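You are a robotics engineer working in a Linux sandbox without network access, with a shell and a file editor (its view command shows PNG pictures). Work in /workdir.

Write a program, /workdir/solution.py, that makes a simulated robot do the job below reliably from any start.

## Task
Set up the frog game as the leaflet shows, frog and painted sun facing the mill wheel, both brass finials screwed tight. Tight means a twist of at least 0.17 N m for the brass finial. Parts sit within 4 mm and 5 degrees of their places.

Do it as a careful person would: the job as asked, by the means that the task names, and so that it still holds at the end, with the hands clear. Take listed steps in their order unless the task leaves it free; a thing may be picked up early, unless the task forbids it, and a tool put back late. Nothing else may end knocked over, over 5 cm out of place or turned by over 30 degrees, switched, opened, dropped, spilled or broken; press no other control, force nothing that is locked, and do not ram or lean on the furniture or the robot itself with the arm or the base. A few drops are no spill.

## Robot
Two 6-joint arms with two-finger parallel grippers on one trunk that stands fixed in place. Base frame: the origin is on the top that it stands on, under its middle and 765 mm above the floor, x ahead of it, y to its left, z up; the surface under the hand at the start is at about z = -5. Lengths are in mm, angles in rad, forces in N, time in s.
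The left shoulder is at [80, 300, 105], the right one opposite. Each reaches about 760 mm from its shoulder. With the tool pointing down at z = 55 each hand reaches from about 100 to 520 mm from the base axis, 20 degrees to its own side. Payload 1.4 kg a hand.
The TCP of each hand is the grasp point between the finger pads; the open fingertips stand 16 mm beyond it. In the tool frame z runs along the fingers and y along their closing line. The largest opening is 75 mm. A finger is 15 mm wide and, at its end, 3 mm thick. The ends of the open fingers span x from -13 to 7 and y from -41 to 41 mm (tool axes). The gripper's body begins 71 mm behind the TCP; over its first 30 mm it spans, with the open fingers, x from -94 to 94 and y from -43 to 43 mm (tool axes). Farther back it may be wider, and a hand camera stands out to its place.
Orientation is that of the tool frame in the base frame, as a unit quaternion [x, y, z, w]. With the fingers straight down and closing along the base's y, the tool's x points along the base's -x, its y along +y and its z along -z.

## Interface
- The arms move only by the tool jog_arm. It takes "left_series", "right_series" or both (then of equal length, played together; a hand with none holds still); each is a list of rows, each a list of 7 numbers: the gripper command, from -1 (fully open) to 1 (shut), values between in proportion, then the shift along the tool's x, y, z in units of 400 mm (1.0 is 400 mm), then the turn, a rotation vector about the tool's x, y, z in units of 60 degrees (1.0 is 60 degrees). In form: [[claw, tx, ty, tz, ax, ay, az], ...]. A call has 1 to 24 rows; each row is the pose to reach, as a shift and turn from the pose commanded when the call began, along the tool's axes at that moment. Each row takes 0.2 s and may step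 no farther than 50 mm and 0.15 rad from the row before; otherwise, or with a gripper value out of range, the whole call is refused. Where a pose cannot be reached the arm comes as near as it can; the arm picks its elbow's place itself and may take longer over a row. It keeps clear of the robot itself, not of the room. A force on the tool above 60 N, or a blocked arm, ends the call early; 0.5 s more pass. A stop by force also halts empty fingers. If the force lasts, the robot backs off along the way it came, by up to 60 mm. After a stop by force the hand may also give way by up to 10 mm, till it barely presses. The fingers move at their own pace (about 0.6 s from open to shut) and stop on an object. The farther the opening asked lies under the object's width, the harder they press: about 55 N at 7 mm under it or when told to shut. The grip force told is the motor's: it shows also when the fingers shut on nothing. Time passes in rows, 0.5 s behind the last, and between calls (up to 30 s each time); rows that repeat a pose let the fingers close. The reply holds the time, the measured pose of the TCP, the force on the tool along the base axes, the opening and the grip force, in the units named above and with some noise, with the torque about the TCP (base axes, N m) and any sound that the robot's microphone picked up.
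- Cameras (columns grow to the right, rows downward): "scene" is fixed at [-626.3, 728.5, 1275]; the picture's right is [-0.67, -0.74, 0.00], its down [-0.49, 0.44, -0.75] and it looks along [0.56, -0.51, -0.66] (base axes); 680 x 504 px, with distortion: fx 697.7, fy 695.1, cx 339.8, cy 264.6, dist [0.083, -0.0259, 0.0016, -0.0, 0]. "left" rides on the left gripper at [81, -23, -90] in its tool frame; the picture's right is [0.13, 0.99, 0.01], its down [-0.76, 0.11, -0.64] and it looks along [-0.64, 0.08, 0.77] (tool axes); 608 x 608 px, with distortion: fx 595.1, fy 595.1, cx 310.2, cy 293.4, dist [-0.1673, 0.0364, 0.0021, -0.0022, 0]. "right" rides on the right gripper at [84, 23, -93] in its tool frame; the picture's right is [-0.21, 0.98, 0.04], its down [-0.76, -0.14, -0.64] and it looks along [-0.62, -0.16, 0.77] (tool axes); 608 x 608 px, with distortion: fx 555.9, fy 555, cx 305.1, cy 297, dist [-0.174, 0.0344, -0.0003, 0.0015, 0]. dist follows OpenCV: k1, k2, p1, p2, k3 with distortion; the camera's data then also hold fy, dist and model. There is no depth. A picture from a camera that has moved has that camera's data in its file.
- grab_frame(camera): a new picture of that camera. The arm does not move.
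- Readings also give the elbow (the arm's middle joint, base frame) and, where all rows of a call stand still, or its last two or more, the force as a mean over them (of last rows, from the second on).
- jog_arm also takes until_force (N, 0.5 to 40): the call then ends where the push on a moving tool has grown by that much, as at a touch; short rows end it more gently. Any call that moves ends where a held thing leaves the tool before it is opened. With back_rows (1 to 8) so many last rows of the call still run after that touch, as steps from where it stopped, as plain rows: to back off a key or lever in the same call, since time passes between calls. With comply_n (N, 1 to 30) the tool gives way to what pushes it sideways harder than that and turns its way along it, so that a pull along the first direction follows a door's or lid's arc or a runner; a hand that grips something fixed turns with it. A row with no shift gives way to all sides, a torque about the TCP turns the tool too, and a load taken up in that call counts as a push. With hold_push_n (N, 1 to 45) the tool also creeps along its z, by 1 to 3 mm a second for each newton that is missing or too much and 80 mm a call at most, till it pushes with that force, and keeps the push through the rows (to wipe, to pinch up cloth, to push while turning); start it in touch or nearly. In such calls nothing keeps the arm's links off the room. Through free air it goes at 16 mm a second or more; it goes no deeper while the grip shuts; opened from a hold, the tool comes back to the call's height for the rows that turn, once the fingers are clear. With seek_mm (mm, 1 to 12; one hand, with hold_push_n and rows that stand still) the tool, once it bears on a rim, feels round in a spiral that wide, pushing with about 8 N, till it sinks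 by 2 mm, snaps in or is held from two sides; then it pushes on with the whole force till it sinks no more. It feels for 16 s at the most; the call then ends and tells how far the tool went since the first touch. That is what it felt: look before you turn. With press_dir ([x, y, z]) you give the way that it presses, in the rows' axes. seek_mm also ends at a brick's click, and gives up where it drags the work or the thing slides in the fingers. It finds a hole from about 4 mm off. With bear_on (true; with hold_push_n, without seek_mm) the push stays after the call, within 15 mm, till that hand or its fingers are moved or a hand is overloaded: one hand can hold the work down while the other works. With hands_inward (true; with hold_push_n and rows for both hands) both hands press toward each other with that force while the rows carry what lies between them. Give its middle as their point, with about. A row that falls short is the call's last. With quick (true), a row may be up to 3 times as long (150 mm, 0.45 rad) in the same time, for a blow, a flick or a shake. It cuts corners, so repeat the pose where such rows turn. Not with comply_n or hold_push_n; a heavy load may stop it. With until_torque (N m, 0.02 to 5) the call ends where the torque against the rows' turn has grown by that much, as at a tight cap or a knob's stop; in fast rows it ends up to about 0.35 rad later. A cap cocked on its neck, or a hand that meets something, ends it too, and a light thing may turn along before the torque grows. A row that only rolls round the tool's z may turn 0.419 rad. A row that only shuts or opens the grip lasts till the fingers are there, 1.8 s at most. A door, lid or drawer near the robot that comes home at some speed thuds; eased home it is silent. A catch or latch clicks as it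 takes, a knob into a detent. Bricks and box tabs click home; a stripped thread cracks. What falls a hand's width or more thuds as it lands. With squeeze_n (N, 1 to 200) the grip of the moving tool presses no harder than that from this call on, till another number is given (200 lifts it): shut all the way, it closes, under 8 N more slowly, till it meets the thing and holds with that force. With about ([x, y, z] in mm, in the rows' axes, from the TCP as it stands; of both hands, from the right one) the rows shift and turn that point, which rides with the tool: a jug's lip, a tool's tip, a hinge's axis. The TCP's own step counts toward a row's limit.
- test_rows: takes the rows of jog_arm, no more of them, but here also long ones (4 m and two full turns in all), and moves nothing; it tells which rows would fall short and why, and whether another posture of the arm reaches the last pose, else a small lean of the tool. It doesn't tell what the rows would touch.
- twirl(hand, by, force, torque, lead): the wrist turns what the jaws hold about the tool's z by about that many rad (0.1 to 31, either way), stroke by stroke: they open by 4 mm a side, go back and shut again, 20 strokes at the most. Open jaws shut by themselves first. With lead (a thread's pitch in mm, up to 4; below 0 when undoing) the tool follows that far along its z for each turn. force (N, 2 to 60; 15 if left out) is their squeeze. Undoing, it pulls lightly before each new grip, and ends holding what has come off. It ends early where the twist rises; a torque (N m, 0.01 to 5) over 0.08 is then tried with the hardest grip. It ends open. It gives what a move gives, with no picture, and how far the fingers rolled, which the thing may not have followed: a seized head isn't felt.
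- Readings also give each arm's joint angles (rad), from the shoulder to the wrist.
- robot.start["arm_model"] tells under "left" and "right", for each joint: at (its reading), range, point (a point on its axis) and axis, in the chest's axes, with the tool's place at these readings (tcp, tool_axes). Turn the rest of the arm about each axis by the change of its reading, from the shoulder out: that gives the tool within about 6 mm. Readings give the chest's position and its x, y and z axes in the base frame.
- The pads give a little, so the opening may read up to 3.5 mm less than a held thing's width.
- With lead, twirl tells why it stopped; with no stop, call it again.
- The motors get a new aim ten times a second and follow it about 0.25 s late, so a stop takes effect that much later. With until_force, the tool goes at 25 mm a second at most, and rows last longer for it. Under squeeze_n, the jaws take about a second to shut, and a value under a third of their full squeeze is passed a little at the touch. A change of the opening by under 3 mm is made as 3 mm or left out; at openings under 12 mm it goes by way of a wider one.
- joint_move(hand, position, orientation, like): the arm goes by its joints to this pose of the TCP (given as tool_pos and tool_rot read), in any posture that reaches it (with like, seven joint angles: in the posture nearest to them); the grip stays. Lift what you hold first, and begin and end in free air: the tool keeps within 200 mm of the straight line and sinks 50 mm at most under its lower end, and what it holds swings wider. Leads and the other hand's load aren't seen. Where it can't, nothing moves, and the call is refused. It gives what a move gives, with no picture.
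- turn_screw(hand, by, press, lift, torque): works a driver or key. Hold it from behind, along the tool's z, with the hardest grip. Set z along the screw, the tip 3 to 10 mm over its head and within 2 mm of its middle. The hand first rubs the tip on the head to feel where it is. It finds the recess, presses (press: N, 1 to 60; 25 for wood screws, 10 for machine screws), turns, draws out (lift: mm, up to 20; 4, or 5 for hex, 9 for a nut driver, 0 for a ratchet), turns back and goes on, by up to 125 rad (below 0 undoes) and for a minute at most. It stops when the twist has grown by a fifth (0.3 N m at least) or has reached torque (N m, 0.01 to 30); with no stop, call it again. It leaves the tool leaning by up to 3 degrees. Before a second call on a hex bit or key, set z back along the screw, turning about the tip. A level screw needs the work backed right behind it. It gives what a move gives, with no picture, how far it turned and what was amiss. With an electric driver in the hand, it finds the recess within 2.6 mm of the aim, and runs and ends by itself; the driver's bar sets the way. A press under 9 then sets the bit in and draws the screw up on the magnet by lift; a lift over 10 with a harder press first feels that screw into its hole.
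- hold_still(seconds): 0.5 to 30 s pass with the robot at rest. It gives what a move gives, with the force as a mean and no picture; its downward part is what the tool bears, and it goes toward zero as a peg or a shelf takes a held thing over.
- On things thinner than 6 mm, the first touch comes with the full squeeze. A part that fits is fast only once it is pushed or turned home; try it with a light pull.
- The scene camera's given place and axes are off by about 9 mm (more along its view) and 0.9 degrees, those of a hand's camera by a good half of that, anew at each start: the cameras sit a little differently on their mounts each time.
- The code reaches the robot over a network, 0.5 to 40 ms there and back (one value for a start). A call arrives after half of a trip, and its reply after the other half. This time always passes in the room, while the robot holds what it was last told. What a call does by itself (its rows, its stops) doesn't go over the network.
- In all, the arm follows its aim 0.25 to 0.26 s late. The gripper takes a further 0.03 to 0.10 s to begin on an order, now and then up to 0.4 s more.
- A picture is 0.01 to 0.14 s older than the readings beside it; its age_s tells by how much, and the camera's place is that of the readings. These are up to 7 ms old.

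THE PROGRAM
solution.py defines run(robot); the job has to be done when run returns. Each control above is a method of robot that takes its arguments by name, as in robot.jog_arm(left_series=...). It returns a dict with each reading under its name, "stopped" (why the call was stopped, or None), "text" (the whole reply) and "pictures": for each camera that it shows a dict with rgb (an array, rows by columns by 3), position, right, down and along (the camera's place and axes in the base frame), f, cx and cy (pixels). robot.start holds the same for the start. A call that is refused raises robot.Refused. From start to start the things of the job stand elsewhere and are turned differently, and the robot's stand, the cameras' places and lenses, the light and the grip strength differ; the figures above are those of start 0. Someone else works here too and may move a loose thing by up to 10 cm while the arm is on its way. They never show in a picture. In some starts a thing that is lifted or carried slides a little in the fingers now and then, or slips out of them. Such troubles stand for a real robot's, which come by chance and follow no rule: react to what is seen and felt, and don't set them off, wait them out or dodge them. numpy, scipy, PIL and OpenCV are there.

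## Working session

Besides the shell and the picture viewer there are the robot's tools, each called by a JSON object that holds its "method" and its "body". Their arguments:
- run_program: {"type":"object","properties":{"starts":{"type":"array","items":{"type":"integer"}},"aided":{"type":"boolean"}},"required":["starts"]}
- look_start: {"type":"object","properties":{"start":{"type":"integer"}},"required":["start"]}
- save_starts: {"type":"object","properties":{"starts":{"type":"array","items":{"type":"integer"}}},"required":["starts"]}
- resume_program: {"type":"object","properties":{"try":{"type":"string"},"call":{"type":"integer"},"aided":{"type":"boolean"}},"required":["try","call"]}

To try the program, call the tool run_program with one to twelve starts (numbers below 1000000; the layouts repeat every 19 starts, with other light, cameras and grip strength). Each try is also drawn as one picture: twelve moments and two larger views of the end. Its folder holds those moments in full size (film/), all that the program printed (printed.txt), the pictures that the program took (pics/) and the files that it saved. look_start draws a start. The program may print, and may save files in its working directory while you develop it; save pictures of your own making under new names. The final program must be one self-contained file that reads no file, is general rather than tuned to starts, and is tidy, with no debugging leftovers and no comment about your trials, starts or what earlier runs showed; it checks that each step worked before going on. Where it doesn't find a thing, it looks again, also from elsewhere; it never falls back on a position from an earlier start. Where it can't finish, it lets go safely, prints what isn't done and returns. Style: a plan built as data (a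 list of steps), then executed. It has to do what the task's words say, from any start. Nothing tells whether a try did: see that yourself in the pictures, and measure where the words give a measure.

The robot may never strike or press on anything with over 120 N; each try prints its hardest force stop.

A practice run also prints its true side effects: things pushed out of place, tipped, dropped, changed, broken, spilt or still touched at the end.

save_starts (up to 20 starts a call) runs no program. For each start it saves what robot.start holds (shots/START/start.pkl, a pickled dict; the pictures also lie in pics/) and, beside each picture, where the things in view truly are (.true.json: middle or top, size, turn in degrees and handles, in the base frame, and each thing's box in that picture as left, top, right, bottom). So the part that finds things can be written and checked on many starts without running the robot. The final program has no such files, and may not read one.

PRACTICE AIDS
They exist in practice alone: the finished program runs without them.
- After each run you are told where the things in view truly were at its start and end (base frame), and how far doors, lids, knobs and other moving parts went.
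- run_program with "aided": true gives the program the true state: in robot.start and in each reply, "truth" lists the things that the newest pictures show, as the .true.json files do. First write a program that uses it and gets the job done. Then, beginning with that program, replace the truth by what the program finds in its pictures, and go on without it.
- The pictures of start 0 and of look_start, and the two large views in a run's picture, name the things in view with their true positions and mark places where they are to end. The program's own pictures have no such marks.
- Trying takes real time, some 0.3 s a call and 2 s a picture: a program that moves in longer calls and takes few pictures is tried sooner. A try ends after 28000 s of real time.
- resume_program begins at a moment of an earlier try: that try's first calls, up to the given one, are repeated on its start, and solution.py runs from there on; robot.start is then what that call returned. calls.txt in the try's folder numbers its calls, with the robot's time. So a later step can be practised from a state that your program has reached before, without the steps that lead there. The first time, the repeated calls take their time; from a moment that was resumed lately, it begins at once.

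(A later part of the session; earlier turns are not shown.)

```bash
cd /workdir; cat src/b_solid.py src/c_parts.py
```

```text
# ---------------------------------------------------------------- shapes

def block(x, y, z):
    return np.array(list(itertools.product(x, y, z)), float)


def tiers(*levels):
    """Oblongs (half length, half width, height) around the z axis."""
    return np.vstack([block((-a, a), (-b, b), (z,)) for a, b, z in levels])


def lathe(*levels, sides=24):
    """Circles (radius, height) around the z axis."""
    a = np.arange(sides) * 2 * np.pi / sides
    return np.vstack([np.c_[r * np.cos(a), r * np.sin(a), np.full(sides, z)] for r, z in levels])


def egg(centre, radii, pitch=0.0):
    ball = lathe(*[(np.sin(a), np.cos(a)) for a in (np.arange(7) + 0.5) * np.pi / 7], sides=14) * 1.015
    return apply(shift(centre) @ turn(Y, pitch), ball * radii)


def slab(outline, low, high):
    """An outline in x and z, drawn out along y."""
    return np.array([(x, y, z) for x, z in outline for y in (low, high)], float)


def mirrored(piece, axis):
    return [piece, piece * (1 - 2 * axis)]


class Solid:
    """A union of convex pieces, each given by its corners, with points along its edges."""

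    def __init__(self, pieces, step=2.0):
        self.pieces = pieces
        self.corners = np.vstack(pieces)
        planes, edges, first = [], [], 0
        for piece in pieces:
            hull = ConvexHull(piece)
            planes.append(np.unique(hull.equations.round(4) + 0.0, axis=0))
            for i, k in itertools.product(range(len(hull.simplices)), range(3)):
                j = hull.neighbors[i, k]
                if j > i and hull.equations[i, :3] @ hull.equations[j, :3] < 0.9999:
                    a, b = first + np.delete(hull.simplices[i], k)
                    length = np.linalg.norm(self.corners[a] - self.corners[b])
                    count = int(length / step + 0.5) or 1
                    edges += [(a, b, (n + 0.5) / count, length / count, *hull.equations[i, :3], *hull.equations[j, :3])
                              for n in range(count)]
            first += len(piece)
        self.planes = np.vstack(planes).astype(np.float32)
        self.starts = np.cumsum([0] + [len(p) for p in planes[:-1]])
        edges = np.array(edges)
        a, b = self.corners[edges[:, 0].astype(int)], self.corners[edges[:, 1].astype(int)]
        points, one, two = a + edges[:, 2:3] * (b - a), edges[:, 4:7], edges[:, 7:10]
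        bare = np.all([self.distance(points + 0.1 * unit(way)) > 0.01
                       for way in (one + two, one - 0.4 * two, two - 0.4 * one)], 0)
        self.points, self.along, self.length = points[bare], unit(b - a)[bare], edges[bare, 3]
        self.one, self.two = one[bare], two[bare]
        self.sharp = (self.one * self.two).sum(1) < 0.75
        self.edges = edges[bare]
        self.middle = (self.corners.min(0) + self.corners.max(0)) / 2
        self.radius = np.linalg.norm(self.corners - self.middle, axis=1).max()

    def distance(self, points):
        """No more than the distance of points from the surface; below 0 inside."""
        height = points.astype(np.float32) @ self.planes[:, :3].T + self.planes[:, 3]
        return np.maximum.reduceat(height, self.starts, -1).min(-1)

    def hides(self, points, eye, margin=-0.15):
        """Whether the solid, grown by `margin`, lies between points and an eye."""
        way = unit(eye - points)
        ahead = ((self.middle - points) * way).sum(1).clip(0)
        near = np.linalg.norm(points + ahead[:, None] * way - self.middle, axis=1) < self.radius + 2 * abs(margin)
        hidden = np.zeros(len(points), bool)
        if near.any():
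            height = points[near].astype(np.float32) @ self.planes[:, :3].T + self.planes[:, 3] - np.float32(margin)
            slope = way[near].astype(np.float32) @ self.planes[:, :3].T
            cut = -height / np.where(np.abs(slope) < 1e-6, 1e-6, slope)
            entry = np.maximum.reduceat(np.where(slope < -1e-6, cut, 0), self.starts, 1)
            leave = np.minimum.reduceat(np.where(slope < -1e-6, np.inf, cut), self.starts, 1)
            within = entry < np.linalg.norm(eye - points[near], axis=1)[:, None]
            hidden[near] = ((leave > np.maximum(entry, 0)) & within).any(1)
        return hidden

    def outline(self, eye):
        """The edge points that show from an eye, and which of them lie on a rim."""
        way = eye - self.points
        one, two = (way * self.one).sum(1) > 0, (way * self.two).sum(1) > 0
        shown = np.flatnonzero((one != two) | (one & self.sharp))
        shown = shown[~self.hides(self.points[shown], eye)]
        return shown, (one != two)[shown]


def edge_profiles(view, uv, normal, offsets):
    """How sharply the colour changes across edge points, at offsets along their normals."""
    line = uv[:, None] + np.r_[offsets[0] - 0.7, offsets, offsets[-1] + 0.7][None, :, None] * normal[:, None]
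    aside = 1.5 * normal[:, None, ::-1] * [1, -1]
    colour = sum(sample(view.tones, line + k * aside) for k in (-1, 0, 1)) / 3
    return np.linalg.norm(colour[:, 2:] - colour[:, :-2], axis=2) / 1.4


def shown_edges(view, solid, pose, screens):
    """The solid's edge points that a view shows past the (solid, pose, margin) in `screens`."""
    eye = view.pose[:3, 3]
    index, rim = solid.outline(apply(inv(pose), eye))
    seen = inv(view.pose) @ pose
    local = apply(seen, solid.points[index])
    keep = view.inside(view.pixels(local), 6) & (local[:, 2] > 20)
    for other, placed, margin in screens:
        back = inv(placed)
        keep[keep] = ~other.hides(apply(back @ pose, solid.points[index[keep]]), apply(back, eye), margin)
    index, rim, local = index[keep], rim[keep], local[keep]
    along = solid.along[index] @ seen[:3, :3].T
    uv, normal = pixel_normals(view, local, along, (solid.one + solid.two)[index] @ seen[:3, :3].T)
    weight = solid.length[index] * np.linalg.norm(np.cross(along, unit(local)), axis=1) * np.where(rim, 1.0, 0.5)
    return index, uv, normal, weight


@dataclass
class Fit:
    pose: np.ndarray
    score: float
    shown: float
    info: np.ndarray = None
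    slips: np.ndarray = None


def fit_solid(views, solid, pose, doubt, screens=(), reaches=(8, 5, 3, 2, 2), wobble=0.6, start=None):
    """Refines a pose on the edges in several views.

    `doubt` is a 6 x 6 matrix whose columns are the twists by which `pose` may be off, and
    each view may be off sideways by `wobble` mm.  The score is the share of the outline
    that the pictures bear out; `shown` is the outline's length in all views.
    """
    count = len(views)
    free, slips = np.zeros(6), np.zeros((count, 2))
    if start is not None:
        step = inv(pose) @ start
        free = np.linalg.lstsq(doubt, np.r_[step[:3, 3], rotvec(step)], rcond=1e-6)[0]
    scales = [wobble * v.focal[0] / np.linalg.norm(v.pose[:3, 3] - pose[:3, 3]) for v in views]
    for reach in reaches:
        placed, rows = pose @ twist(doubt @ free), []
        offsets = np.arange(-np.ceil(reach / 0.7) - 1, np.ceil(reach / 0.7) + 1.1) * 0.7
        for k, view in enumerate(views):
            index, uv, normal, weight = shown_edges(view, solid, placed, [*screens, *view.screens])
            if len(index) < 4:
                continue
            strength = edge_profiles(view, uv + scales[k] * slips[k], normal, offsets)
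            found, height, _ = peak(strength, offsets, np.exp(-0.9 * (offsets / reach) ** 2) / np.sqrt(strength + 0.02))
            seen = inv(view.pose) @ placed
            grad = pose_jacobian(view, apply(seen, solid.points[index]), normal)[:, :3] @ seen[:3, :3]
            jac = np.zeros((len(index), 6 + 2 * count))
            jac[:, :6] = np.c_[grad, np.cross(solid.points[index], grad)] @ doubt
            jac[:, 6 + 2 * k:8 + 2 * k] = scales[k] * normal
            rows.append((jac, found, weight, np.clip((height - view.grain) / (2 * view.grain), 0, 1)))
        if not rows:
            return Fit(placed, 0.0, 0.0, np.eye(6), slips)
        jac, found, weight, trust = (np.concatenate(r) for r in zip(*rows))
        now, step = np.r_[free, slips.ravel()], np.zeros(6 + 2 * count)
        for _ in range(4):
            pull = weight * trust / (1 + (3 * (jac @ step - found) / reach) ** 2) / reach
            info = (jac.T * pull) @ jac + np.eye(len(now))
            step = np.linalg.solve(info, (jac.T * pull) @ found - now)
        free, slips = free + step[:6], slips + step[6:].reshape(-1, 2)
    agree = trust * np.exp(-0.5 * ((jac @ step - found) / 0.9) ** 2)
    return Fit(pose @ twist(doubt @ free), (weight * agree).sum() / weight.sum(), weight.sum(), info[:6, :6],
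               slips * np.array(scales)[:, None])


def find_solid(views, solid, pose, span, doubt, screens=(), wobble=0.15):
    """Like fit_solid, for a solid that may lie as far as `span` mm off along each axis."""
    ticks = np.linspace(-span, span, 2 * int(span / 0.5) + 1)
    shifts = np.stack(np.meshgrid(ticks, ticks, ticks), -1).reshape(len(ticks), -1, 3)
    total = np.zeros(shifts.shape[:2])
    for view in views:
        index, uv, normal, weight = shown_edges(view, solid, pose, [*screens, *view.screens])
        if len(index) > 3:
            middle = apply(pose, solid.points[index].mean(0))
            moves = view.project(middle + shifts) - view.project(middle)
            reach = min(int(np.abs(moves).max()) + 1, MAP_BORDER)
            total += sample(view.match(uv, normal, weight, reach), moves + reach)
    best = shifts.reshape(-1, 3)[(total * (1 - 0.05 * (shifts ** 2).sum(-1) / span ** 2)).argmax()]
    return fit_solid(views, solid, pose, doubt, screens, (5, 4, 3, 2, 2), wobble, shift(best) @ pose)


# ---------------------------------------------------------------- the gripper

OPEN_WIDTH = 75.0
PAD = 8.0
FINGER = np.array([(14.5, 4, -5, 0, 2.1), (2, 6.6, -15.8, 0, 5), (-13, 6.3, -29.7, 0.8, 7.8),
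                   (-71, 7, -82, 4.2, 32)])


@functools.lru_cache(None)
def gripper_solid(width):
    levels = [block((front, rear), (width / 2 + inner, width / 2 + outer), (z,))
              for z, front, rear, inner, outer in FINGER]
    fingers = [piece for pair in zip(levels, levels[1:]) for piece in mirrored(np.vstack(pair), Y)]
    return Solid(fingers + [block((-94, 7), (-68, 68), (-100, -68))], 4)


def gripper_balls(width):
    """Balls (x, y, z, radius) that fill the gripper."""
    balls = []
    for z in (14, 9, 4, -2, -10, -20, -32, -46, -62):
        front, rear, inner, outer = (np.interp(-z, -FINGER[:, 0], FINGER[:, k]) for k in range(1, 5))
        r = max((outer - inner) / 2, 1.5)
        for x in np.linspace(front - r, rear + r, int((front - rear) / max(2.4 * r, 6)) + 1):
            balls += [(x, side * (width / 2 + inner + r), z, r) for side in (-1, 1)]
    balls += [(x, y, -86, 18) for x in (-76, -44, -11) for y in (-50, -17, 17, 50)]
    return np.array(balls + [(-44, 0, z, 33) for z in (-115, -145, -170)])


# ---------------------------------------------------------------- the parts

def pinches(points, axis, width, ahead, tilts, cost=0.0):
    """Grips (tool pose, width, cost) that close along `axis` with the pads at the points.

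    The tool points along `ahead`, tilted about the axis.
    """
    grips = []
    for point, tilt, side in itertools.product(points, tilts, (-1, 1)):
        z = apply(turn(axis, tilt * DEG), ahead)
        rot = np.c_[np.cross(side * axis, z), side * axis, z]
        grips.append((frame(rot, point - PAD * z), width, cost + abs(tilt) / 90))
    return grips


def turns(axis, count):
    return [turn(axis, 2 * np.pi * k / count) for k in range(count)]


class Kind:
    """A kind of part, in a frame in which it stands upright on its seat at z = 0.

    `groups` are lists of convex pieces, and each group gets one box for keeping clear of it.
    `twins` are the turns that leave it alike, `downs` the ways in which it may lie,
    and `depth` is how far it goes into its seat.
    """

    def __init__(self, name, groups, grips=(), twins=(np.eye(4),), downs=(-Z,), depth=0.0, step=2.0):
        self.name, self.twins, self.depth = name, twins, depth
        self.solid = Solid([piece for group in groups for piece in group], step)
        self.bounds = np.array([(np.vstack(g).min(0), np.vstack(g).max(0)) for g in groups])
        hull = ConvexHull(self.solid.corners)
        self.rests = []
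        for down in downs:
            *normal, offset = hull.equations[(hull.equations[:, :3] @ down).argmax()]
            level = frame(Rotation.align_vectors([-Z], [normal])[0].as_matrix())
            self.rests.append(shift(*-apply(level, self.solid.middle)[:2], -offset) @ level)
        grips = [g for g in grips if self.admits(g[0], g[1] + 6)]
        self.grips, self.widths, self.costs = (np.array([g[k] for g in grips]) for k in range(3))
        spots = self.solid.points[np.unique((self.solid.points // (3 * step)), axis=0, return_index=True)[1]]
        self.balls = np.c_[spots, np.zeros(len(spots))]

    def admits(self, tool, width):
        balls = gripper_balls(width)
        return all((self.solid.distance(apply(tool, balls[:, :3] - back * Z)) > balls[:, 3] - 0.5).all()
                   for back in (0, 8, 18, 30))


def frog_kind():
    body = [egg((3, 0, 19), (24.5, 16.8, 15), 0.45), *mirrored(egg((11, 16.5, 13), (14, 6.5, 7.5)), Y)]
    head = [egg((-16, 0, 39), (17, 17.5, 8), 0.5), egg((-17, 0, 25), (16.5, 16.2, 4.5)),
            *mirrored(egg((-10, 9, 46), (4.5,) * 3), Y)]
    tilts = range(-60, 61, 10)
    grips = (pinches([(x, 0, z) for x in (-4, 2) for z in (7, 10)], Y, 44, -Z, tilts)
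             + pinches([(0, 0, z) for z in (7, 10)], X, 54, -Z, tilts, 0.6))
    return Kind("frog", [[tiers((27.3, 22.3, 0), (27.3, 22.3, 8.5))], body, head,
                         [tiers((11.7, 7.7, 0), (11.7, 7.7, -12), (10.2, 6.2, -14))]], grips,
                downs=[-Z, *mirrored(unit(0.7 * X - Z), X), *mirrored(unit(0.8 * Y - Z), Y),
                       *mirrored(unit(Y + 0.2 * Z), Y), unit(X + 0.5 * Z), -X], depth=14)


def fork_kind():
    prong = slab([(2.7, 23), (8, 23), (8, 36), (4.9, 36), (2.7, 31.7)], -5.8, 5.8)
    points, tilts = [(0, 0, z) for z in (14, 20)], range(-70, 71, 10)
    return Kind("fork", [[tiers((8, 5.8, 0), (8, 5.8, 23)), *mirrored(prong, X)],
                         [tiers((4.8, 3.8, 0), (4.8, 3.8, -12), (3.8, 2.8, -14))]],
                pinches(points, Y, 12, -Z, tilts) + pinches(points, X, 16, -Z, tilts),
                turns(Z, 2), [-Z, unit(X - 0.05 * Z), unit(Y - 0.05 * Z)], 14, 1.5)


def wheel_kind():
    discs = [apply(turn(X, np.pi / 2), d) for d in mirrored(lathe((16, 16), (16, 18)), Z)]
    axle = apply(turn(X, np.pi / 2), lathe((1.9, -35), (1.9, 35), sides=8))
    grips = (pinches([(0, 0, -4)], X, 31, -Z, range(-40, 41, 10))
             + pinches([(0, 0, 12)], Y, 36, -Z, [0], 1.0))
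    grips = [(spin @ tool, width, cost) for spin in turns(Y, 18) for tool, width, cost in grips]
    return Kind("wheel", [discs + [apply(turn(X, np.pi / 2), lathe((14.5, -16), (14.5, 16)))], [axle]], grips,
                turns(Y, 18), depth=13)


def bridge_kind():
    ring = [[(r * np.cos(a), 8 + r * np.sin(a)) for r in (20.2, 29)] for a in np.linspace(0, np.pi, 13)]
    arch = [slab(a + b, -7.9, 7.9) for a, b in zip(ring, ring[1:])]
    legs = mirrored(block((20.2, 29), (-7.9, 7.9), (0, 8)), X)
    pins = mirrored(lathe((2.9, 0), (2.9, -9.7), (1.7, -12), sides=10) + 24 * X, X)
    tilts = range(-90, 91, 10)
    grips = (pinches([(0, 0, 31)], Y, 16, -Z, range(-60, 61, 10))
             + pinches([(0, y, z) for y in (-2, 0, 2) for z in (7, 10)], X, 58, -Z, tilts, 0.2))
    for a in np.array([15, 50, 90, 130, 165]) * DEG:
        out = np.array([np.cos(a), 0, np.sin(a)])
        for side in (-1, 1):
            grips += pinches([8 * Z + 24.5 * out], out, 9, side * Y, range(-30, 31, 15), 0.8)
    return Kind("bridge", [arch[:3] + legs[:1], arch[3:9], arch[9:] + legs[1:], pins[:1], pins[1:]], grips,
                turns(Z, 2), [Y, -Z], 12)


POST_HEIGHT, STUD = 100.0, 9.0


def post_kind():
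    pillar = np.vstack([block((3.3, 13), (3.3, 13), (0, POST_HEIGHT - 4)), block((4.8, 11.7), (4.8, 11.7), (POST_HEIGHT,))])
    body = [tiers((7.1, 7.1, 0), (7.1, 7.1, POST_HEIGHT)), *[apply(t, pillar) for t in turns(Z, 4)]]
    grips = [(t @ tool, width, cost) for t in turns(Z, 2)[:1] + turns(Z, 4)[1:2]
             for tool, width, cost in pinches([(0, 0, z) for z in (72, 84)], Y, 26, -Z, range(-70, 71, 10))]
    return Kind("post", [body, [lathe((2.8, POST_HEIGHT), (2.8, POST_HEIGHT + STUD), sides=10)],
                         [tiers((7.7, 7.7, 0), (7.7, 7.7, -25), (6, 6, -28))]], grips, turns(Z, 4), [-Z, Y], 28, 4)


def panel_kind():
    a = np.linspace(0, np.pi, 17)
    arch = slab(np.c_[90 * np.cos(a), 95 + 30 * np.sin(a)], -3, 3)
    points = [(x, 0, 95 + 30 * np.sqrt(1 - (x / 90) ** 2) - 14) for x in (-70, -50, -25, 0, 25, 50, 70)]
    return Kind("panel", [[block((-117.3, 117.3), (-3, 3), (0, 95))], [arch]],
                [g for p in points for g in pinches([p], Y, 6, -Z, range(-60, 61, 10), abs(p[0]) / 60)],
                depth=POST_HEIGHT, step=6)


def fence_kind():
    outline = [(-29.6, 0), (132.3, 0), (132.3, 95), (105.3, 95), (-29.6, 39.5)]
    points = [(x, 0, 39.5 + 0.411 * (x + 29.6) - 15) for x in (35, 50, 65, 80, 95)]
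    return Kind("fence", [[slab(outline, -3, 3)], [tiers((15.3, 3, 0), (15.3, 3, -9.5), (13.8, 1.8, -12))]],
                [g for p in points for g in pinches([p], Y, 6, -Z, range(-70, 71, 10), abs(p[0] - 62) / 60)],
                depth=POST_HEIGHT, step=5)


def finial_kind():
    knob = lathe((12.4, 14), (12.4, 26.5), (10.8, 29.2), (6.2, 31.2), (0.5, 32))
    grips = [(t @ tool, width, cost) for t in turns(Z, 36)[:18]
             for tool, width, cost in pinches([(0, 0, 19)], Y, 25, -Z, range(-60, 61, 10))]
    return Kind("finial", [[lathe((15, 0), (15, 3)), lathe((7.5, 3), (7.5, 14), sides=16), knob]], grips,
                turns(Z, 36), [-Z, unit(X + 0.1 * Z)], STUD)


def board_kind():
    holders = [(-100, 60, 26, 22, 16), (-110, -60, 11, 32, 13.5), (-40, -60, 11, 32, 13.5), (10, 90, 12, 12, 15.5),
               (10, 30, 12, 12, 15.5), (50, -33, 12, 4, 24.5), (50, -87, 12, 4, 24.5)]
    return Kind("board", [[block((-165, 165), (-125, 125), (-BOARD, 0))]]
                + [[block((x - a, x + a), (y - b, y + b), (0, h))] for x, y, a, b, h in holders], step=4)


BOARD = 8.5
KINDS = {kind.name: kind for kind in (
    frog_kind(), fork_kind(), wheel_kind(), bridge_kind(), post_kind(), panel_kind(), fence_kind(), finial_kind(),
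    board_kind(), Kind("cabinet", [[tiers((*CABINET_HALF, -CABINET_HEIGHT), (*CABINET_HALF, 0))]], step=10))}
```

```bash
cd /workdir; cat src/d_arm.py src/e_room.py
```

```text
# ---------------------------------------------------------------- the arms

UPPER_ARM, FOREARM, WRIST_LINK = 264.06, np.array([-60.0, 0, 245.0]), 74.0
TCP_FROM_WRIST = np.array([44.0, 0, 166.25])
LINK_MASSES = (1.4, 1.0, 0.45, 1.1)
FRICTION_LAG = np.array([0.11, 0.17, 0.14, 0.10, 0.15, 0.19]) * DEG
STIFFNESS = np.array([80, 80, 80, 10, 10, 10.0])
WIGGLE = np.outer([1, -0.85, 0.7, -0.6, 0.5, -0.4, 0.3, -0.2, 0.1, 0], [0.45, 0.5, -0.5, -0.5, 0.5, 0.5]) * DEG


class Arm:
    """One arm: its kinematics, the errors of its readings, and its moves.

    Joints are counted alike for both arms: yaw, shoulder, elbow, wrist pitch, wrist yaw, roll.
    `motors` are joint angles as read; `joints` are the true ones.
    """

    def __init__(self, robot, name):
        self.robot, self.name = robot, name
        start, used = robot.start, [0, 1, 3, 4, 5, 6]
        model = start["arm_model"][name]
        self.side = 1 if name == "left" else -1
        self.signs = np.array([-self.side, 1, 1, 1, -self.side, -self.side])
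        self.zero = np.array([0, 0, 0, 0, np.pi / 2, 0])
        self.range = np.sort((np.array(model["range"])[used] - self.zero[:, None]) * self.signs[:, None])
        self.base = self.told_base = np.array([*model["point"][0][:2], start["chest position"][2]])
        self.offset, self.sag, self.backlash = np.zeros(6), np.zeros(6), np.zeros(6)
        self.lash, self.droop = np.zeros(6), np.zeros(6)
        self.motors = None
        self.claw = -1.0
        self.load = None
        self.note(start)
        self.commanded = self.read
        self.told_mount = inv(self.read) @ View(start["pictures"][name]).told
        self.mount = self.told_mount

    def links(self, joints):
        """Poses of the shoulder, elbow, wrist pitch joint, wrist and tool."""
        q = np.asarray(joints, float)
        shoulder = shift(self.base) @ spins(2, q[..., 0]) @ shift(20, 0, 0) @ spins(1, q[..., 1])
        elbow = shoulder @ shift(0, 0, UPPER_ARM) @ spins(1, q[..., 2])
        pitch = elbow @ shift(FOREARM) @ spins(1, q[..., 3])
        wrist = pitch @ shift(0, 0, WRIST_LINK) @ spins(0, q[..., 4])
        return shoulder, elbow, pitch, wrist, wrist @ spins(2, q[..., 5]) @ shift(TCP_FROM_WRIST)

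    def forward(self, joints):
        return self.links(joints)[-1]

    def solve(self, poses):
        """Joints for tool poses, and how far (rad) they stay within the limits; below 0 is out of reach."""
        poses = np.asarray(poses)
        wrist = poses[..., :3, 3] - poses[..., :3, :3] @ TCP_FROM_WRIST - self.base
        yaw = np.arctan2(wrist[..., 1], wrist[..., 0])
        rot = spins(2, -yaw) @ poses
        pitch = np.arctan2(rot[..., 0, 2], rot[..., 2, 2]) % (2 * np.pi)
        out = np.hypot(wrist[..., 0], wrist[..., 1]) - 20 - WRIST_LINK * np.sin(pitch)
        up = wrist[..., 2] - WRIST_LINK * np.cos(pitch)
        fore = np.linalg.norm(FOREARM)
        cos = (out ** 2 + up ** 2 - UPPER_ARM ** 2 - fore ** 2) / (2 * UPPER_ARM * fore)
        bend = np.arccos(np.clip(cos, -1, 1))
        shoulder = np.arctan2(out, up) - np.arctan2(fore * np.sin(bend), UPPER_ARM + fore * np.cos(bend))
        elbow = bend + np.arctan2(-FOREARM[0], FOREARM[2])
        joints = np.stack([yaw, shoulder, elbow, pitch - shoulder - elbow, -np.arcsin(np.clip(rot[..., 1, 2], -1, 1)),
                           np.arctan2(rot[..., 1, 0], rot[..., 1, 1])], -1)
        motors = joints - self.offset
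        room = np.minimum(motors - self.range[:, 0], self.range[:, 1] - motors).min(-1)
        return joints, np.minimum(room, np.where(cos < 1, bend - 0.2, 0.8 - cos))

    def motors_at(self, reading):
        return self.solve(shift(self.base - self.told_base) @ reading)[0]

    def reading_at(self, motors):
        return shift(self.told_base - self.base) @ self.forward(motors)

    def loads(self, joints):
        """The torque that gravity puts on each joint, in N m."""
        shoulder, elbow, pitch, wrist, tool = self.links(joints)
        p = [f[..., :3, 3] for f in (shoulder, elbow, pitch, wrist, tool)]
        middles = [(p[0] + p[1]) / 2, (p[1] + p[2]) / 2, 0.3 * p[2] + 0.7 * p[3], 0.8 * p[3] + 0.2 * p[4]]
        axes = [shoulder[..., :3, 1]] * 3 + [wrist[..., :3, 0], tool[..., :3, 2]]
        torques = [np.zeros(p[0].shape[:-1])]
        for axis, k in zip(axes, (0, 1, 2, 3, 3)):
            lever = sum(m * (c - p[k]) for m, c in zip(LINK_MASSES[k:], middles[k:]))
            torques.append((np.cross(lever, -9.81e-3 * Z) * axis).sum(-1))
        return np.stack(torques, -1)

    def true_joints(self, motors, lash):
        return motors + self.offset + self.sag * self.loads(motors) - self.backlash * lash

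    def motor_joints(self, joints, lash):
        return joints - self.offset - self.sag * self.loads(joints - self.offset) + self.backlash * lash

    @property
    def joints(self):
        return self.true_joints(self.motors, self.lash)

    @property
    def tool(self):
        return self.forward(self.joints)

    def note(self, reply):
        """Takes in the readings of a reply."""
        self.read = frame(Rotation.from_quat(reply[self.name + "_tool_rot"]).as_matrix(),
                          reply[self.name + "_tool_pos"])
        self.width = reply[self.name + "_width"]
        self.force = np.array(reply[self.name + "_wrist_force"])
        self.torque = np.array(reply[self.name + "_ft_torque"])
        self.moved_to(self.motors_at(self.read))

    def moved_to(self, motors):
        if self.motors is not None:
            self.lash = np.clip(self.lash + (motors - self.motors) / (0.12 * DEG), -1, 1)
        self.motors = motors

    def picture(self):
        view = View(self.robot.grab_frame(camera=self.name)["pictures"][self.name], self)
        self.moved_to(self.motors_at(view.told @ inv(self.told_mount)))
        view.joints, view.lash, view.width = self.motors, self.lash, self.width
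        view.pose = self.tool @ self.mount
        view.screens = [(gripper_solid(round(self.width)), self.tool, 1.0)]
        return view

    def send(self, poses, **options):
        """Sends commanded poses as rows.  Gives the reply of the last call."""
        while True:
            rows, origin = [], inv(self.commanded)
            for pose in poses[:20]:
                step = origin @ pose
                if rows and np.linalg.norm(rotvec(step)) > 2.4:
                    break
                rows.append([float(v) for v in (self.claw, *step[:3, 3] / 400, *rotvec(step) / (60 * DEG))])
            reply = self.robot.jog_arm(**{self.name + "_series": rows}, **options)
            self.note(reply)
            self.text = reply["text"]
            self.cut_short = bool(reply["stopped"]) or "out of reach" in reply["text"]
            self.commanded = self.read if self.cut_short else poses[len(rows) - 1]
            poses = poses[len(rows):]
            if self.cut_short or not poses:
                return reply

    def follow(self, path, pace=40.0, **options):
        """Moves through true joint angles, at most `pace` mm a row."""
        path = np.vstack([self.joints, path])
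        dense = np.vstack([np.linspace(a, b, int(np.abs(b - a).max() / (pace / 4000)) + 2)[1:]
                           for a, b in zip(path, path[1:])])
        way = np.clip((dense - np.vstack([np.tile(path[0], (4, 1)), dense])[:len(dense)]) / (0.1 * DEG), -1, 1)
        motors = np.clip(self.motor_joints(dense, way) + FRICTION_LAG * way + self.droop,
                         self.range[:, 0] + 0.004, self.range[:, 1] - 0.004)
        aims, poses, last = self.reading_at(motors), [], self.commanded
        for aim, following in zip(aims, [*aims[1:], None]):
            if following is not None:
                far, angle = gap(last, following)
                if far < pace and angle < pace / 300:
                    continue
            far, angle = gap(last, aim)
            count = int(max(far / 48, angle / 0.145)) + 1
            poses += [between(last, aim, (i + 1) / count) for i in range(count)]
            last = aim
        return self.send(poses, **options)

    def straight(self, goal, start=None):
        """Joints along a straight line of the tool, and the least room to the limits on it."""
        start = self.tool if start is None else start
        far, angle = gap(start, goal)
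        count = int(max(far / 6, angle / 0.04)) + 1
        joints, room = self.solve([between(start, goal, (i + 1) / count) for i in range(count)])
        return joints, room.min()

    def shake(self, goal, size=1.0, push=None):
        """Goes to a pose close by with a fading wiggle, which works the joints through their friction."""
        motors = self.motor_joints(self.solve(goal)[0], 0) + self.droop + (0 if push is None else self.yielding(*push))
        motors = np.clip(motors + size * WIGGLE, self.range[:, 0] + 0.004, self.range[:, 1] - 0.004)
        return self.send(list(self.reading_at(motors)))

    def trim(self, goal, point, gains):
        """Shifts later commands by shares of what a point on the tool misses at `goal`.  Gives the miss."""
        miss, askew = apply(goal, point) - apply(self.tool, point), rotvec(goal @ inv(self.tool))
        askew *= max(0, 1 - 0.3 * DEG / (np.linalg.norm(askew) + 1e-9)) * gains[0]
        better = shift(miss * gains) @ about(apply(goal, point), turn(askew)) @ goal
        self.droop = np.clip(self.droop + self.solve(better)[0] - self.solve(goal)[0], -0.1, 0.1)
        return miss

    def settle(self, goal, point=(0, 0, 0), within=0.5, tries=4):
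        """Brings a point on the tool to rest where `goal` puts it."""
        for _ in range(tries):
            self.shake(goal)
            miss = self.trim(goal, point, np.full(3, 0.7))
            trace('   settle', miss, rotvec(goal @ inv(self.tool)) / DEG, self.lash[0])
            if np.linalg.norm(miss * [1, 1, 0.4]) < within:
                break

    def jacobian(self, point):
        """How a point of the tool, given in the base frame, shifts and turns with each joint."""
        shoulder, elbow, pitch, wrist, _ = self.links(self.joints)
        axes = np.array([Z, *[shoulder[:3, 1]] * 3, wrist[:3, 0], wrist[:3, 2]])
        pivots = np.array([self.base, *[f[:3, 3] for f in (shoulder, elbow, pitch, wrist, wrist)]])
        return np.c_[np.cross(axes, point - pivots), axes]

    def yielding(self, point, force, torque=(0, 0, 0)):
        """How far the joints' commands must lead for the tool to put a force and a torque on a point."""
        return self.jacobian(point) @ np.r_[np.asarray(force) / 1000, torque] / STIFFNESS

    @property
    def strain(self):
        """How far the joints are held back from their command, beyond what friction accounts for."""
        return self.motors_at(self.commanded) - self.motors - FRICTION_LAG * self.lash

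    def relax(self):
        """Takes the command back to where the tool is, so that it pushes on nothing."""
        self.droop = np.zeros(6)
        self.send([self.read])

    def set_width(self, width):
        self.claw = float(np.clip(1 - 2 * width / OPEN_WIDTH, -1, 1))

    def grip(self, width, **options):
        self.set_width(width)
        return self.send([self.commanded], **options)


def sight_fingers(arm, views):
    """Finds where the camera sits against the fingers, which stay sharp in a mean of pictures."""
    mean = copy.copy(views[0])
    mean.rgb, mean.cache, mean.screens = np.mean([v.rgb for v in views], 0), {}, []
    mean.pose = mount = arm.told_mount
    rot, spread = mount[:3, :3], np.diag([5, 5, 5, 0.4 * DEG, 0.4 * DEG, 0.4 * DEG])
    doubt = np.block([[rot, np.cross(mount[:3, 3], rot.T).T], [np.zeros((3, 3)), rot]]) @ spread
    fit = max((fit_solid([mean], gripper_solid(round(mean.width)), np.eye(4), doubt, (), (30, 20, 12, 8, 5, 3, 2, 2),
                         0.01, twist(doubt @ [x, y, 0, 0, 0, 0])) for x in (-1, 0, 1) for y in (-1, 0, 1)),
              key=lambda f: f.score)
    trace('fingers', arm.name, fit.score, fit.pose[:3, 3], rotvec(fit.pose) / DEG)
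    arm.finger_mount, arm.mount_doubt = mount, spread
    if fit.score > 0.35:
        arm.finger_mount = inv(fit.pose) @ mount
        arm.mount_doubt = spread @ np.linalg.cholesky(4 * np.linalg.inv(fit.info) + np.diag([0.003] * 3 + [0.1] * 3))
    arm.mount = arm.finger_mount


def calibrate(arms, views, cabinet):
    """Fits the arms' errors and the cabinet's pose to the views in which the cabinet was registered."""
    doubt = np.r_[np.r_[[0.7, 0.5, 0.5, 4, 4, 4], [1e-3, 0.04, 0.1, 0.3, 0.6, 1.0], [0.04] + [0.025] * 5] * DEG,
                  12, 12, 3]
    usual = np.r_[np.r_[np.zeros(6), [0, 0.01, 0.0, 0.1, 0.6, 1.2], [0.12, 0.02, 0.01, 0.01, 0.03, 0.05]] * DEG,
                  0, 0, 0]
    groups = []
    for arm in arms:
        own = [v for v in views if v.arm is arm]
        motors = np.array([v.joints for v in own]).reshape(-1, 6)
        groups.append((motors, arm.loads(motors), np.array([v.lash for v in own]).reshape(-1, 6),
                       np.array([inv(v.on_cabinet) for v in own]).reshape(-1, 4, 4)))

    def unpack(v):
        placed = shift(cabinet[:3, 3] + v[:3]) @ turn(Z, heading(cabinet) + v[3] * DEG)
        return placed, [(usual + doubt * w[:21], arm.finger_mount @ twist(arm.mount_doubt @ w[21:]))
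                        for arm, w in zip(arms, v[4:].reshape(len(arms), 27))]

    def misses(v):
        placed, errors = unpack(v)
        out = [v[:4] / 100, v[4:]]
        for arm, (motors, loads, lash, seen), (e, mount) in zip(arms, groups, errors):
            if len(motors):
                tool = arm.forward(motors + e[:6] + e[6:12] * loads - e[12:18] * lash)
                miss = inv(placed) @ shift(arm.told_base + e[18:] - arm.base) @ tool @ mount @ seen
                miss = np.c_[miss[:, :3, 3] / 0.4, rotvec(miss) / (0.1 * DEG)]
                out.append((miss / (1 + (miss ** 2).mean(1, keepdims=True) / 4) ** 0.4).ravel())
        return np.concatenate(out)

    placed, errors = unpack(least_squares(misses, np.zeros(4 + 27 * len(arms)), max_nfev=60).x)
    for arm, (e, mount) in zip(arms, errors):
        arm.offset, arm.sag, arm.backlash = e[:6], e[6:12], e[12:18]
        arm.base, arm.mount = arm.told_base + e[18:], mount
    return placed



# ---------------------------------------------------------------- keeping clear

@dataclass(eq=False)
class Thing:
    kind: Kind
    pose: np.ndarray
    seat: np.ndarray = None

    @property
    def middle(self):
        return apply(self.pose, self.kind.solid.middle)


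def box_distance(points, bounds):
    out = np.maximum(bounds[0] - points, points - bounds[1])
    return np.linalg.norm(out.clip(0), axis=-1) + out.max(-1).clip(None, 0)


def arm_balls(arm, joints, width, load=None):
    """Centres and radii of balls that fill the hand with its load, and then the arm's links."""
    shoulder, elbow, pitch, wrist, tool = arm.links(joints)
    camera = arm.mount[:3, 3]
    balls = [gripper_balls(width), [(*camera, 21)], [(*(u * camera + (1 - u) * np.array([-10, 0, -110])), 16)
                                                   for u in (0.3, 0.65)]]
    if load is not None:
        balls.append(np.c_[apply(load[1], load[0].kind.balls[:, :3]), load[0].kind.balls[:, 3]])
    chain = [(tool, np.vstack(balls)), (pitch, [(0, 0, 0, 42), (0, 0, 40, 40)]),
             (elbow, [(-60, 0, z, 40) for z in range(0, 241, 48)]),
             (shoulder, [(0, 0, z, 48) for z in range(104, 265, 53)])]
    centres = [np.asarray(b)[:, :3] @ np.swapaxes(f[..., :3, :3], -1, -2) + f[..., None, :3, 3] for f, b in chain]
    return np.concatenate(centres, -2).astype(np.float32), np.concatenate([np.asarray(b)[:, 3] for _, b in chain])


class Room:
    """What is known to stand on the table."""

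    FAR = 40.0

    def __init__(self, arms):
        self.arms = arms
        self.things = []
        self.zones = [(np.eye(4), np.array([(-60, -55, -20), (55, 55, 900)]))]
        self.table = 0.0
        self.random = np.random.default_rng(0)

    def of(self, name):
        return [t for t in self.things if t.kind.name == name]

    def boxes(self, skip=()):
        held = [arm.load[0] for arm in self.arms if arm.load]
        return self.zones + [(t.pose, b) for t in self.things if t not in skip and t not in held for b in t.kind.bounds]

    def distance(self, points, radii, boxes):
        """How far balls stay from the boxes, up to FAR."""
        flat, reach = points.reshape(-1, 3), np.broadcast_to(radii, points.shape[:-1]).ravel()
        apart = np.full(len(flat), self.FAR, np.float32)
        low, high = flat.T - (reach + self.FAR), flat.T + (reach + self.FAR)
        least, most = low.min(1), high.max(1)
        for pose, bounds in boxes:
            corners = apply(pose, block(*bounds.T))
            a, b = corners.min(0), corners.max(0)
            if (a < most).all() and (b > least).all():
                near = np.flatnonzero(low[2] < b[2])
                for k in (0, 1):
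                    near = near[(low[k, near] < b[k]) & (high[k, near] > a[k])]
                apart[near] = np.minimum(apart[near], box_distance(apply(inv(pose), flat[near]), bounds) - reach[near])
        return apart.reshape(points.shape[:-1])

    def clearance(self, arm, joints, width=None, load=None, skip=(), alone=False):
        """The least distance of the arm from everything else, for each row of joints."""
        joints = np.reshape(joints, (-1, 6))
        if not len(joints):
            return np.zeros(0)
        points, radii = arm_balls(arm, joints, arm.width if width is None else width, load)
        bulk = radii > 15
        spare = np.where(bulk, 4.0, 0.0)
        apart = np.minimum(self.distance(points, radii, self.boxes(skip)), points[..., 2] - radii - self.table) - spare
        hand = slice(0, len(radii) - 12)
        column = np.hypot(*(points[:, hand, :2] - arm.base[:2]).T).T - 62
        apart[:, hand] = np.minimum(apart[:, hand], np.maximum(column, points[:, hand, 2] - 160) - radii[hand])
        least = apart.min(1)
        front = np.flatnonzero(bulk[hand])[-3:]
        own = np.linalg.norm(points[:, front, None] - points[:, None, -8:], axis=-1) - radii[front, None] - radii[-8:]
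        least = np.minimum(least, own.min((1, 2)) + 10)
        for other in self.arms:
            if other is not arm and not alone:
                centres, sizes = arm_balls(other, other.joints, other.width, other.load)
                centres, sizes = np.vstack([centres, other.base]), np.r_[sizes, 70]
                near = (np.linalg.norm(centres[:, None] - points[:, 0], axis=-1) < 420).any(0)
                between_arms = cdist(points[near].reshape(-1, 3), centres) - sizes
                least[near] = np.minimum(least[near], (between_arms.min(1).reshape(-1, len(radii)) - radii).min(1) - 45)
        return least

    def route(self, arm, goal, margin=18.0):
        """Joint angles that lead to `goal` with room to spare, or None."""
        start = arm.joints
        ends = self.clearance(arm, [start, goal], load=arm.load)
        end_points = arm.forward(np.array([start, goal]))[:, :3, 3]

        def free(a, b):
            way = np.linspace(a, b, int(effort(a, b) / 0.035) + 2)
            from_ends = np.linalg.norm(arm.forward(way)[:, None, :3, 3] - end_points, axis=-1)
            needed = np.minimum(margin, (np.minimum(ends, margin) - 1.5 + 0.15 * from_ends).min(1))
            return (self.clearance(arm, way, load=arm.load) >= needed).all()

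        def raised(joints):
            lifts = [arm.solve(shift(0, 0, up) @ arm.forward(joints)) for up in (40, 90)]
            return [q for q, room in lifts if room > 0.02] + [
                np.clip(joints + tilt, *(arm.range.T + arm.offset + [[0.03], [-0.03]]))
                for tilt in ([0, -0.15, 0, 0, 0, 0], [0, -0.35, 0, 0, 0, 0], [0, -0.3, -0.2, 0, 0, 0],
                             [0, -0.6, 0, 0, 0, 0], [0, -0.4, 0.3, -0.3, 0, 0])]

        if free(start, goal):
            return [goal]
        around = (start + goal) / 2 + self.random.normal(size=(150, 6)) * [0.4, 0.35, 0.35, 0.4, 0.3, 0.5] - [0, 0.3, 0, 0, 0, 0]
        around = around[arm.solve(arm.forward(around))[1] > 0.05]
        nodes = np.vstack([raised(start), raised(goal), around])
        nodes = np.vstack([start, nodes[self.clearance(arm, nodes, load=arm.load) > margin][:60], goal])
        lengths, checked = effort(nodes[:, None], nodes) + 0.15, {}
        lengths[0, -1] = np.inf
        for _ in range(250):
            total, before = dijkstra(lengths, indices=0, return_predecessors=True)
            if not np.isfinite(total[-1]):
                break
            path = [len(nodes) - 1]
            while path[0]:
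                path.insert(0, before[path[0]])
            for leg in zip(path, path[1:]):
                if leg not in checked:
                    checked[leg] = free(*nodes[list(leg)])
                if not checked[leg]:
                    lengths[leg] = np.inf
                    break
            else:
                return list(nodes[path[1:]])
        return None

    def in_sight(self, arm, eyes, point, skip=()):
        """For each eye, the share of a small ball round `point` that things and the other arm leave in view."""
        spots = point + 8 * np.vstack([np.eye(3), -np.eye(3)[:2]])[:, None]
        lines = spots + np.linspace(0.25, 1, 18)[:, None, None, None] ** 2 * (eyes - spots)
        apart = self.distance(lines, 0.0, self.boxes(skip)[len(self.zones):])
        for other in self.arms:
            if other is not arm:
                centres, sizes = arm_balls(other, other.joints, other.width)
                apart = np.minimum(apart, (cdist(lines.reshape(-1, 3), centres) - sizes).min(1).reshape(apart.shape))
        return (apart.min(0) > 1).mean(0)

    def vantages(self, arm, point, distance, skip=(), steep=0.5):
        """Joints from which the hand's camera sees `point` just beyond the fingertips, the sides
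        from which it then looks, and the share that is hidden."""
        rots = LOOKING.copy()
        sight = arm.mount[:3, 3] + distance * unit(np.array([0, 0, 50]) - arm.mount[:3, 3])
        rots[:, :3, 3] = point - rots[:, :3, :3] @ sight
        joints, room = arm.solve(rots)
        eyes = (rots @ arm.mount)[:, :3, 3]
        good = np.flatnonzero((room > 0.08) & (unit(eyes - point)[:, 2] > steep))
        good = good[::len(good) // 150 + 1]
        good = good[self.clearance(arm, joints[good], load=arm.load) > 22]
        hidden = 1 - self.in_sight(arm, eyes[good], point, skip) if len(good) else np.zeros(0)
        return joints[good], unit(eyes[good] - point), hidden

    # ------------------------------------------------------------ grips

    def grip_costs(self, arm, thing, poses, rise, wanted=None):
        """The cost of each grip on a thing at each of its poses; infinite where the arm can't do it.

        The hand must be able to come and go along its fingers, and to rise with the thing.
        """
        kind = thing.kind
        tools = np.asarray(poses)[:, None] @ kind.grips
        stages = [tools, tools @ shift(0, 0, -APPROACH / 2), tools @ shift(0, 0, -APPROACH), shift(0, 0, rise) @ tools]
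        joints, room = arm.solve(np.array(stages))
        room = room.min(0)
        costs = np.where((room > 0.04) & (True if wanted is None else wanted), 0.06 / room.clip(0.02), np.inf)
        for width in np.unique(kind.widths):
            for stage in joints:
                left = np.isfinite(costs) & (kind.widths == width)
                clear = self.clearance(arm, stage[left], min(width + GRIP_SPARE, OPEN_WIDTH), skip=[thing], alone=True)
                costs[left] += np.where(clear > 0.3, 0.5 / (1 + clear.clip(0)) ** 1.5, np.inf)
        return costs

    def free_spots(self, arm, thing):
        """A few places on the table, in easy reach, where a thing can be set down for a new grip."""
        ring = [arm.base[:2] + r * np.array([np.cos(a), np.sin(a)])
                for r in (210, 250, 290, 330) for a in np.arange(-95, 50, 9) * DEG]
        spots = np.c_[ring, np.full(len(ring), self.table + 4)]
        clear = self.distance(spots, 45.0, self.boxes([thing]))
        chosen = []
        for k in np.argsort(-clear.clip(None, 30) + np.abs(np.linalg.norm(spots - arm.base, axis=1) - 270) / 10):
            if clear[k] > 0 and all(np.linalg.norm(spots[k] - s) > 110 for s in chosen):
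                chosen.append(spots[k])
        return [s - 4 * Z for s in chosen[:3]]

    def next_grip(self, arm, thing, goals, rise, shunned=()):
        """The grip to take now, and the pose to bring the thing to: a goal, or a stop on the way."""
        kind = thing.kind
        now = self.grip_costs(arm, thing, [thing.pose], min(kind.depth, 30) + 8)[0] + kind.costs
        now[list(shunned)] += 3
        if not np.isfinite(now).any():
            raise Trouble(f"the {kind.name} can't be gripped where it is")
        direct = now + self.grip_costs(arm, thing, goals, rise, np.isfinite(now))
        if direct.min() < DIRECT_LIMIT:
            goal, grip = np.unravel_index(direct.argmin(), direct.shape)
            return grip, goals[goal], True
        last = self.grip_costs(arm, thing, goals, rise).min(0) + kind.costs
        rest = kind.rests[0]
        stops = np.array([shift(spot) @ turn(Z, yaw) @ rest @ flip for spot in self.free_spots(arm, thing)
                          for yaw in np.arange(0, 360, 20) * DEG
                          for flip in (kind.twins if kind.name == "bridge" else kind.twins[:1])])
        costs = self.grip_costs(arm, thing, stops, 20) if len(stops) else np.full((1, len(now)), np.inf)
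        onward = (costs + last).min(1)
        further = (costs + onward[:, None]).min(0) + kind.costs + STOP_COST
        total = now + costs + STOP_COST + np.minimum(onward, (costs + further).min(1))[:, None]
        if np.isfinite(direct.min()) and direct.min() <= total.min():
            goal, grip = np.unravel_index(direct.argmin(), direct.shape)
            return grip, goals[goal], True
        if not np.isfinite(total.min()):
            raise Trouble(f"no grip brings the {kind.name} to its place")
        stop, grip = np.unravel_index(total.argmin(), total.shape)
        return grip, stops[stop], False


APPROACH, GRIP_SPARE = 36.0, 12.0
DIRECT_LIMIT, STOP_COST = 3.0, 1.5
LOOKING = np.array([tool_rot(*angles) for angles in itertools.product(
    np.arange(-180, 180, 15) * DEG, np.arange(0, 71, 14) * DEG, np.arange(-110, 111, 22) * DEG)])


def effort(a, b):
    return np.linalg.norm((a - b) * [1, 1, 0.8, 0.6, 0.5, 0.4], axis=-1)
```

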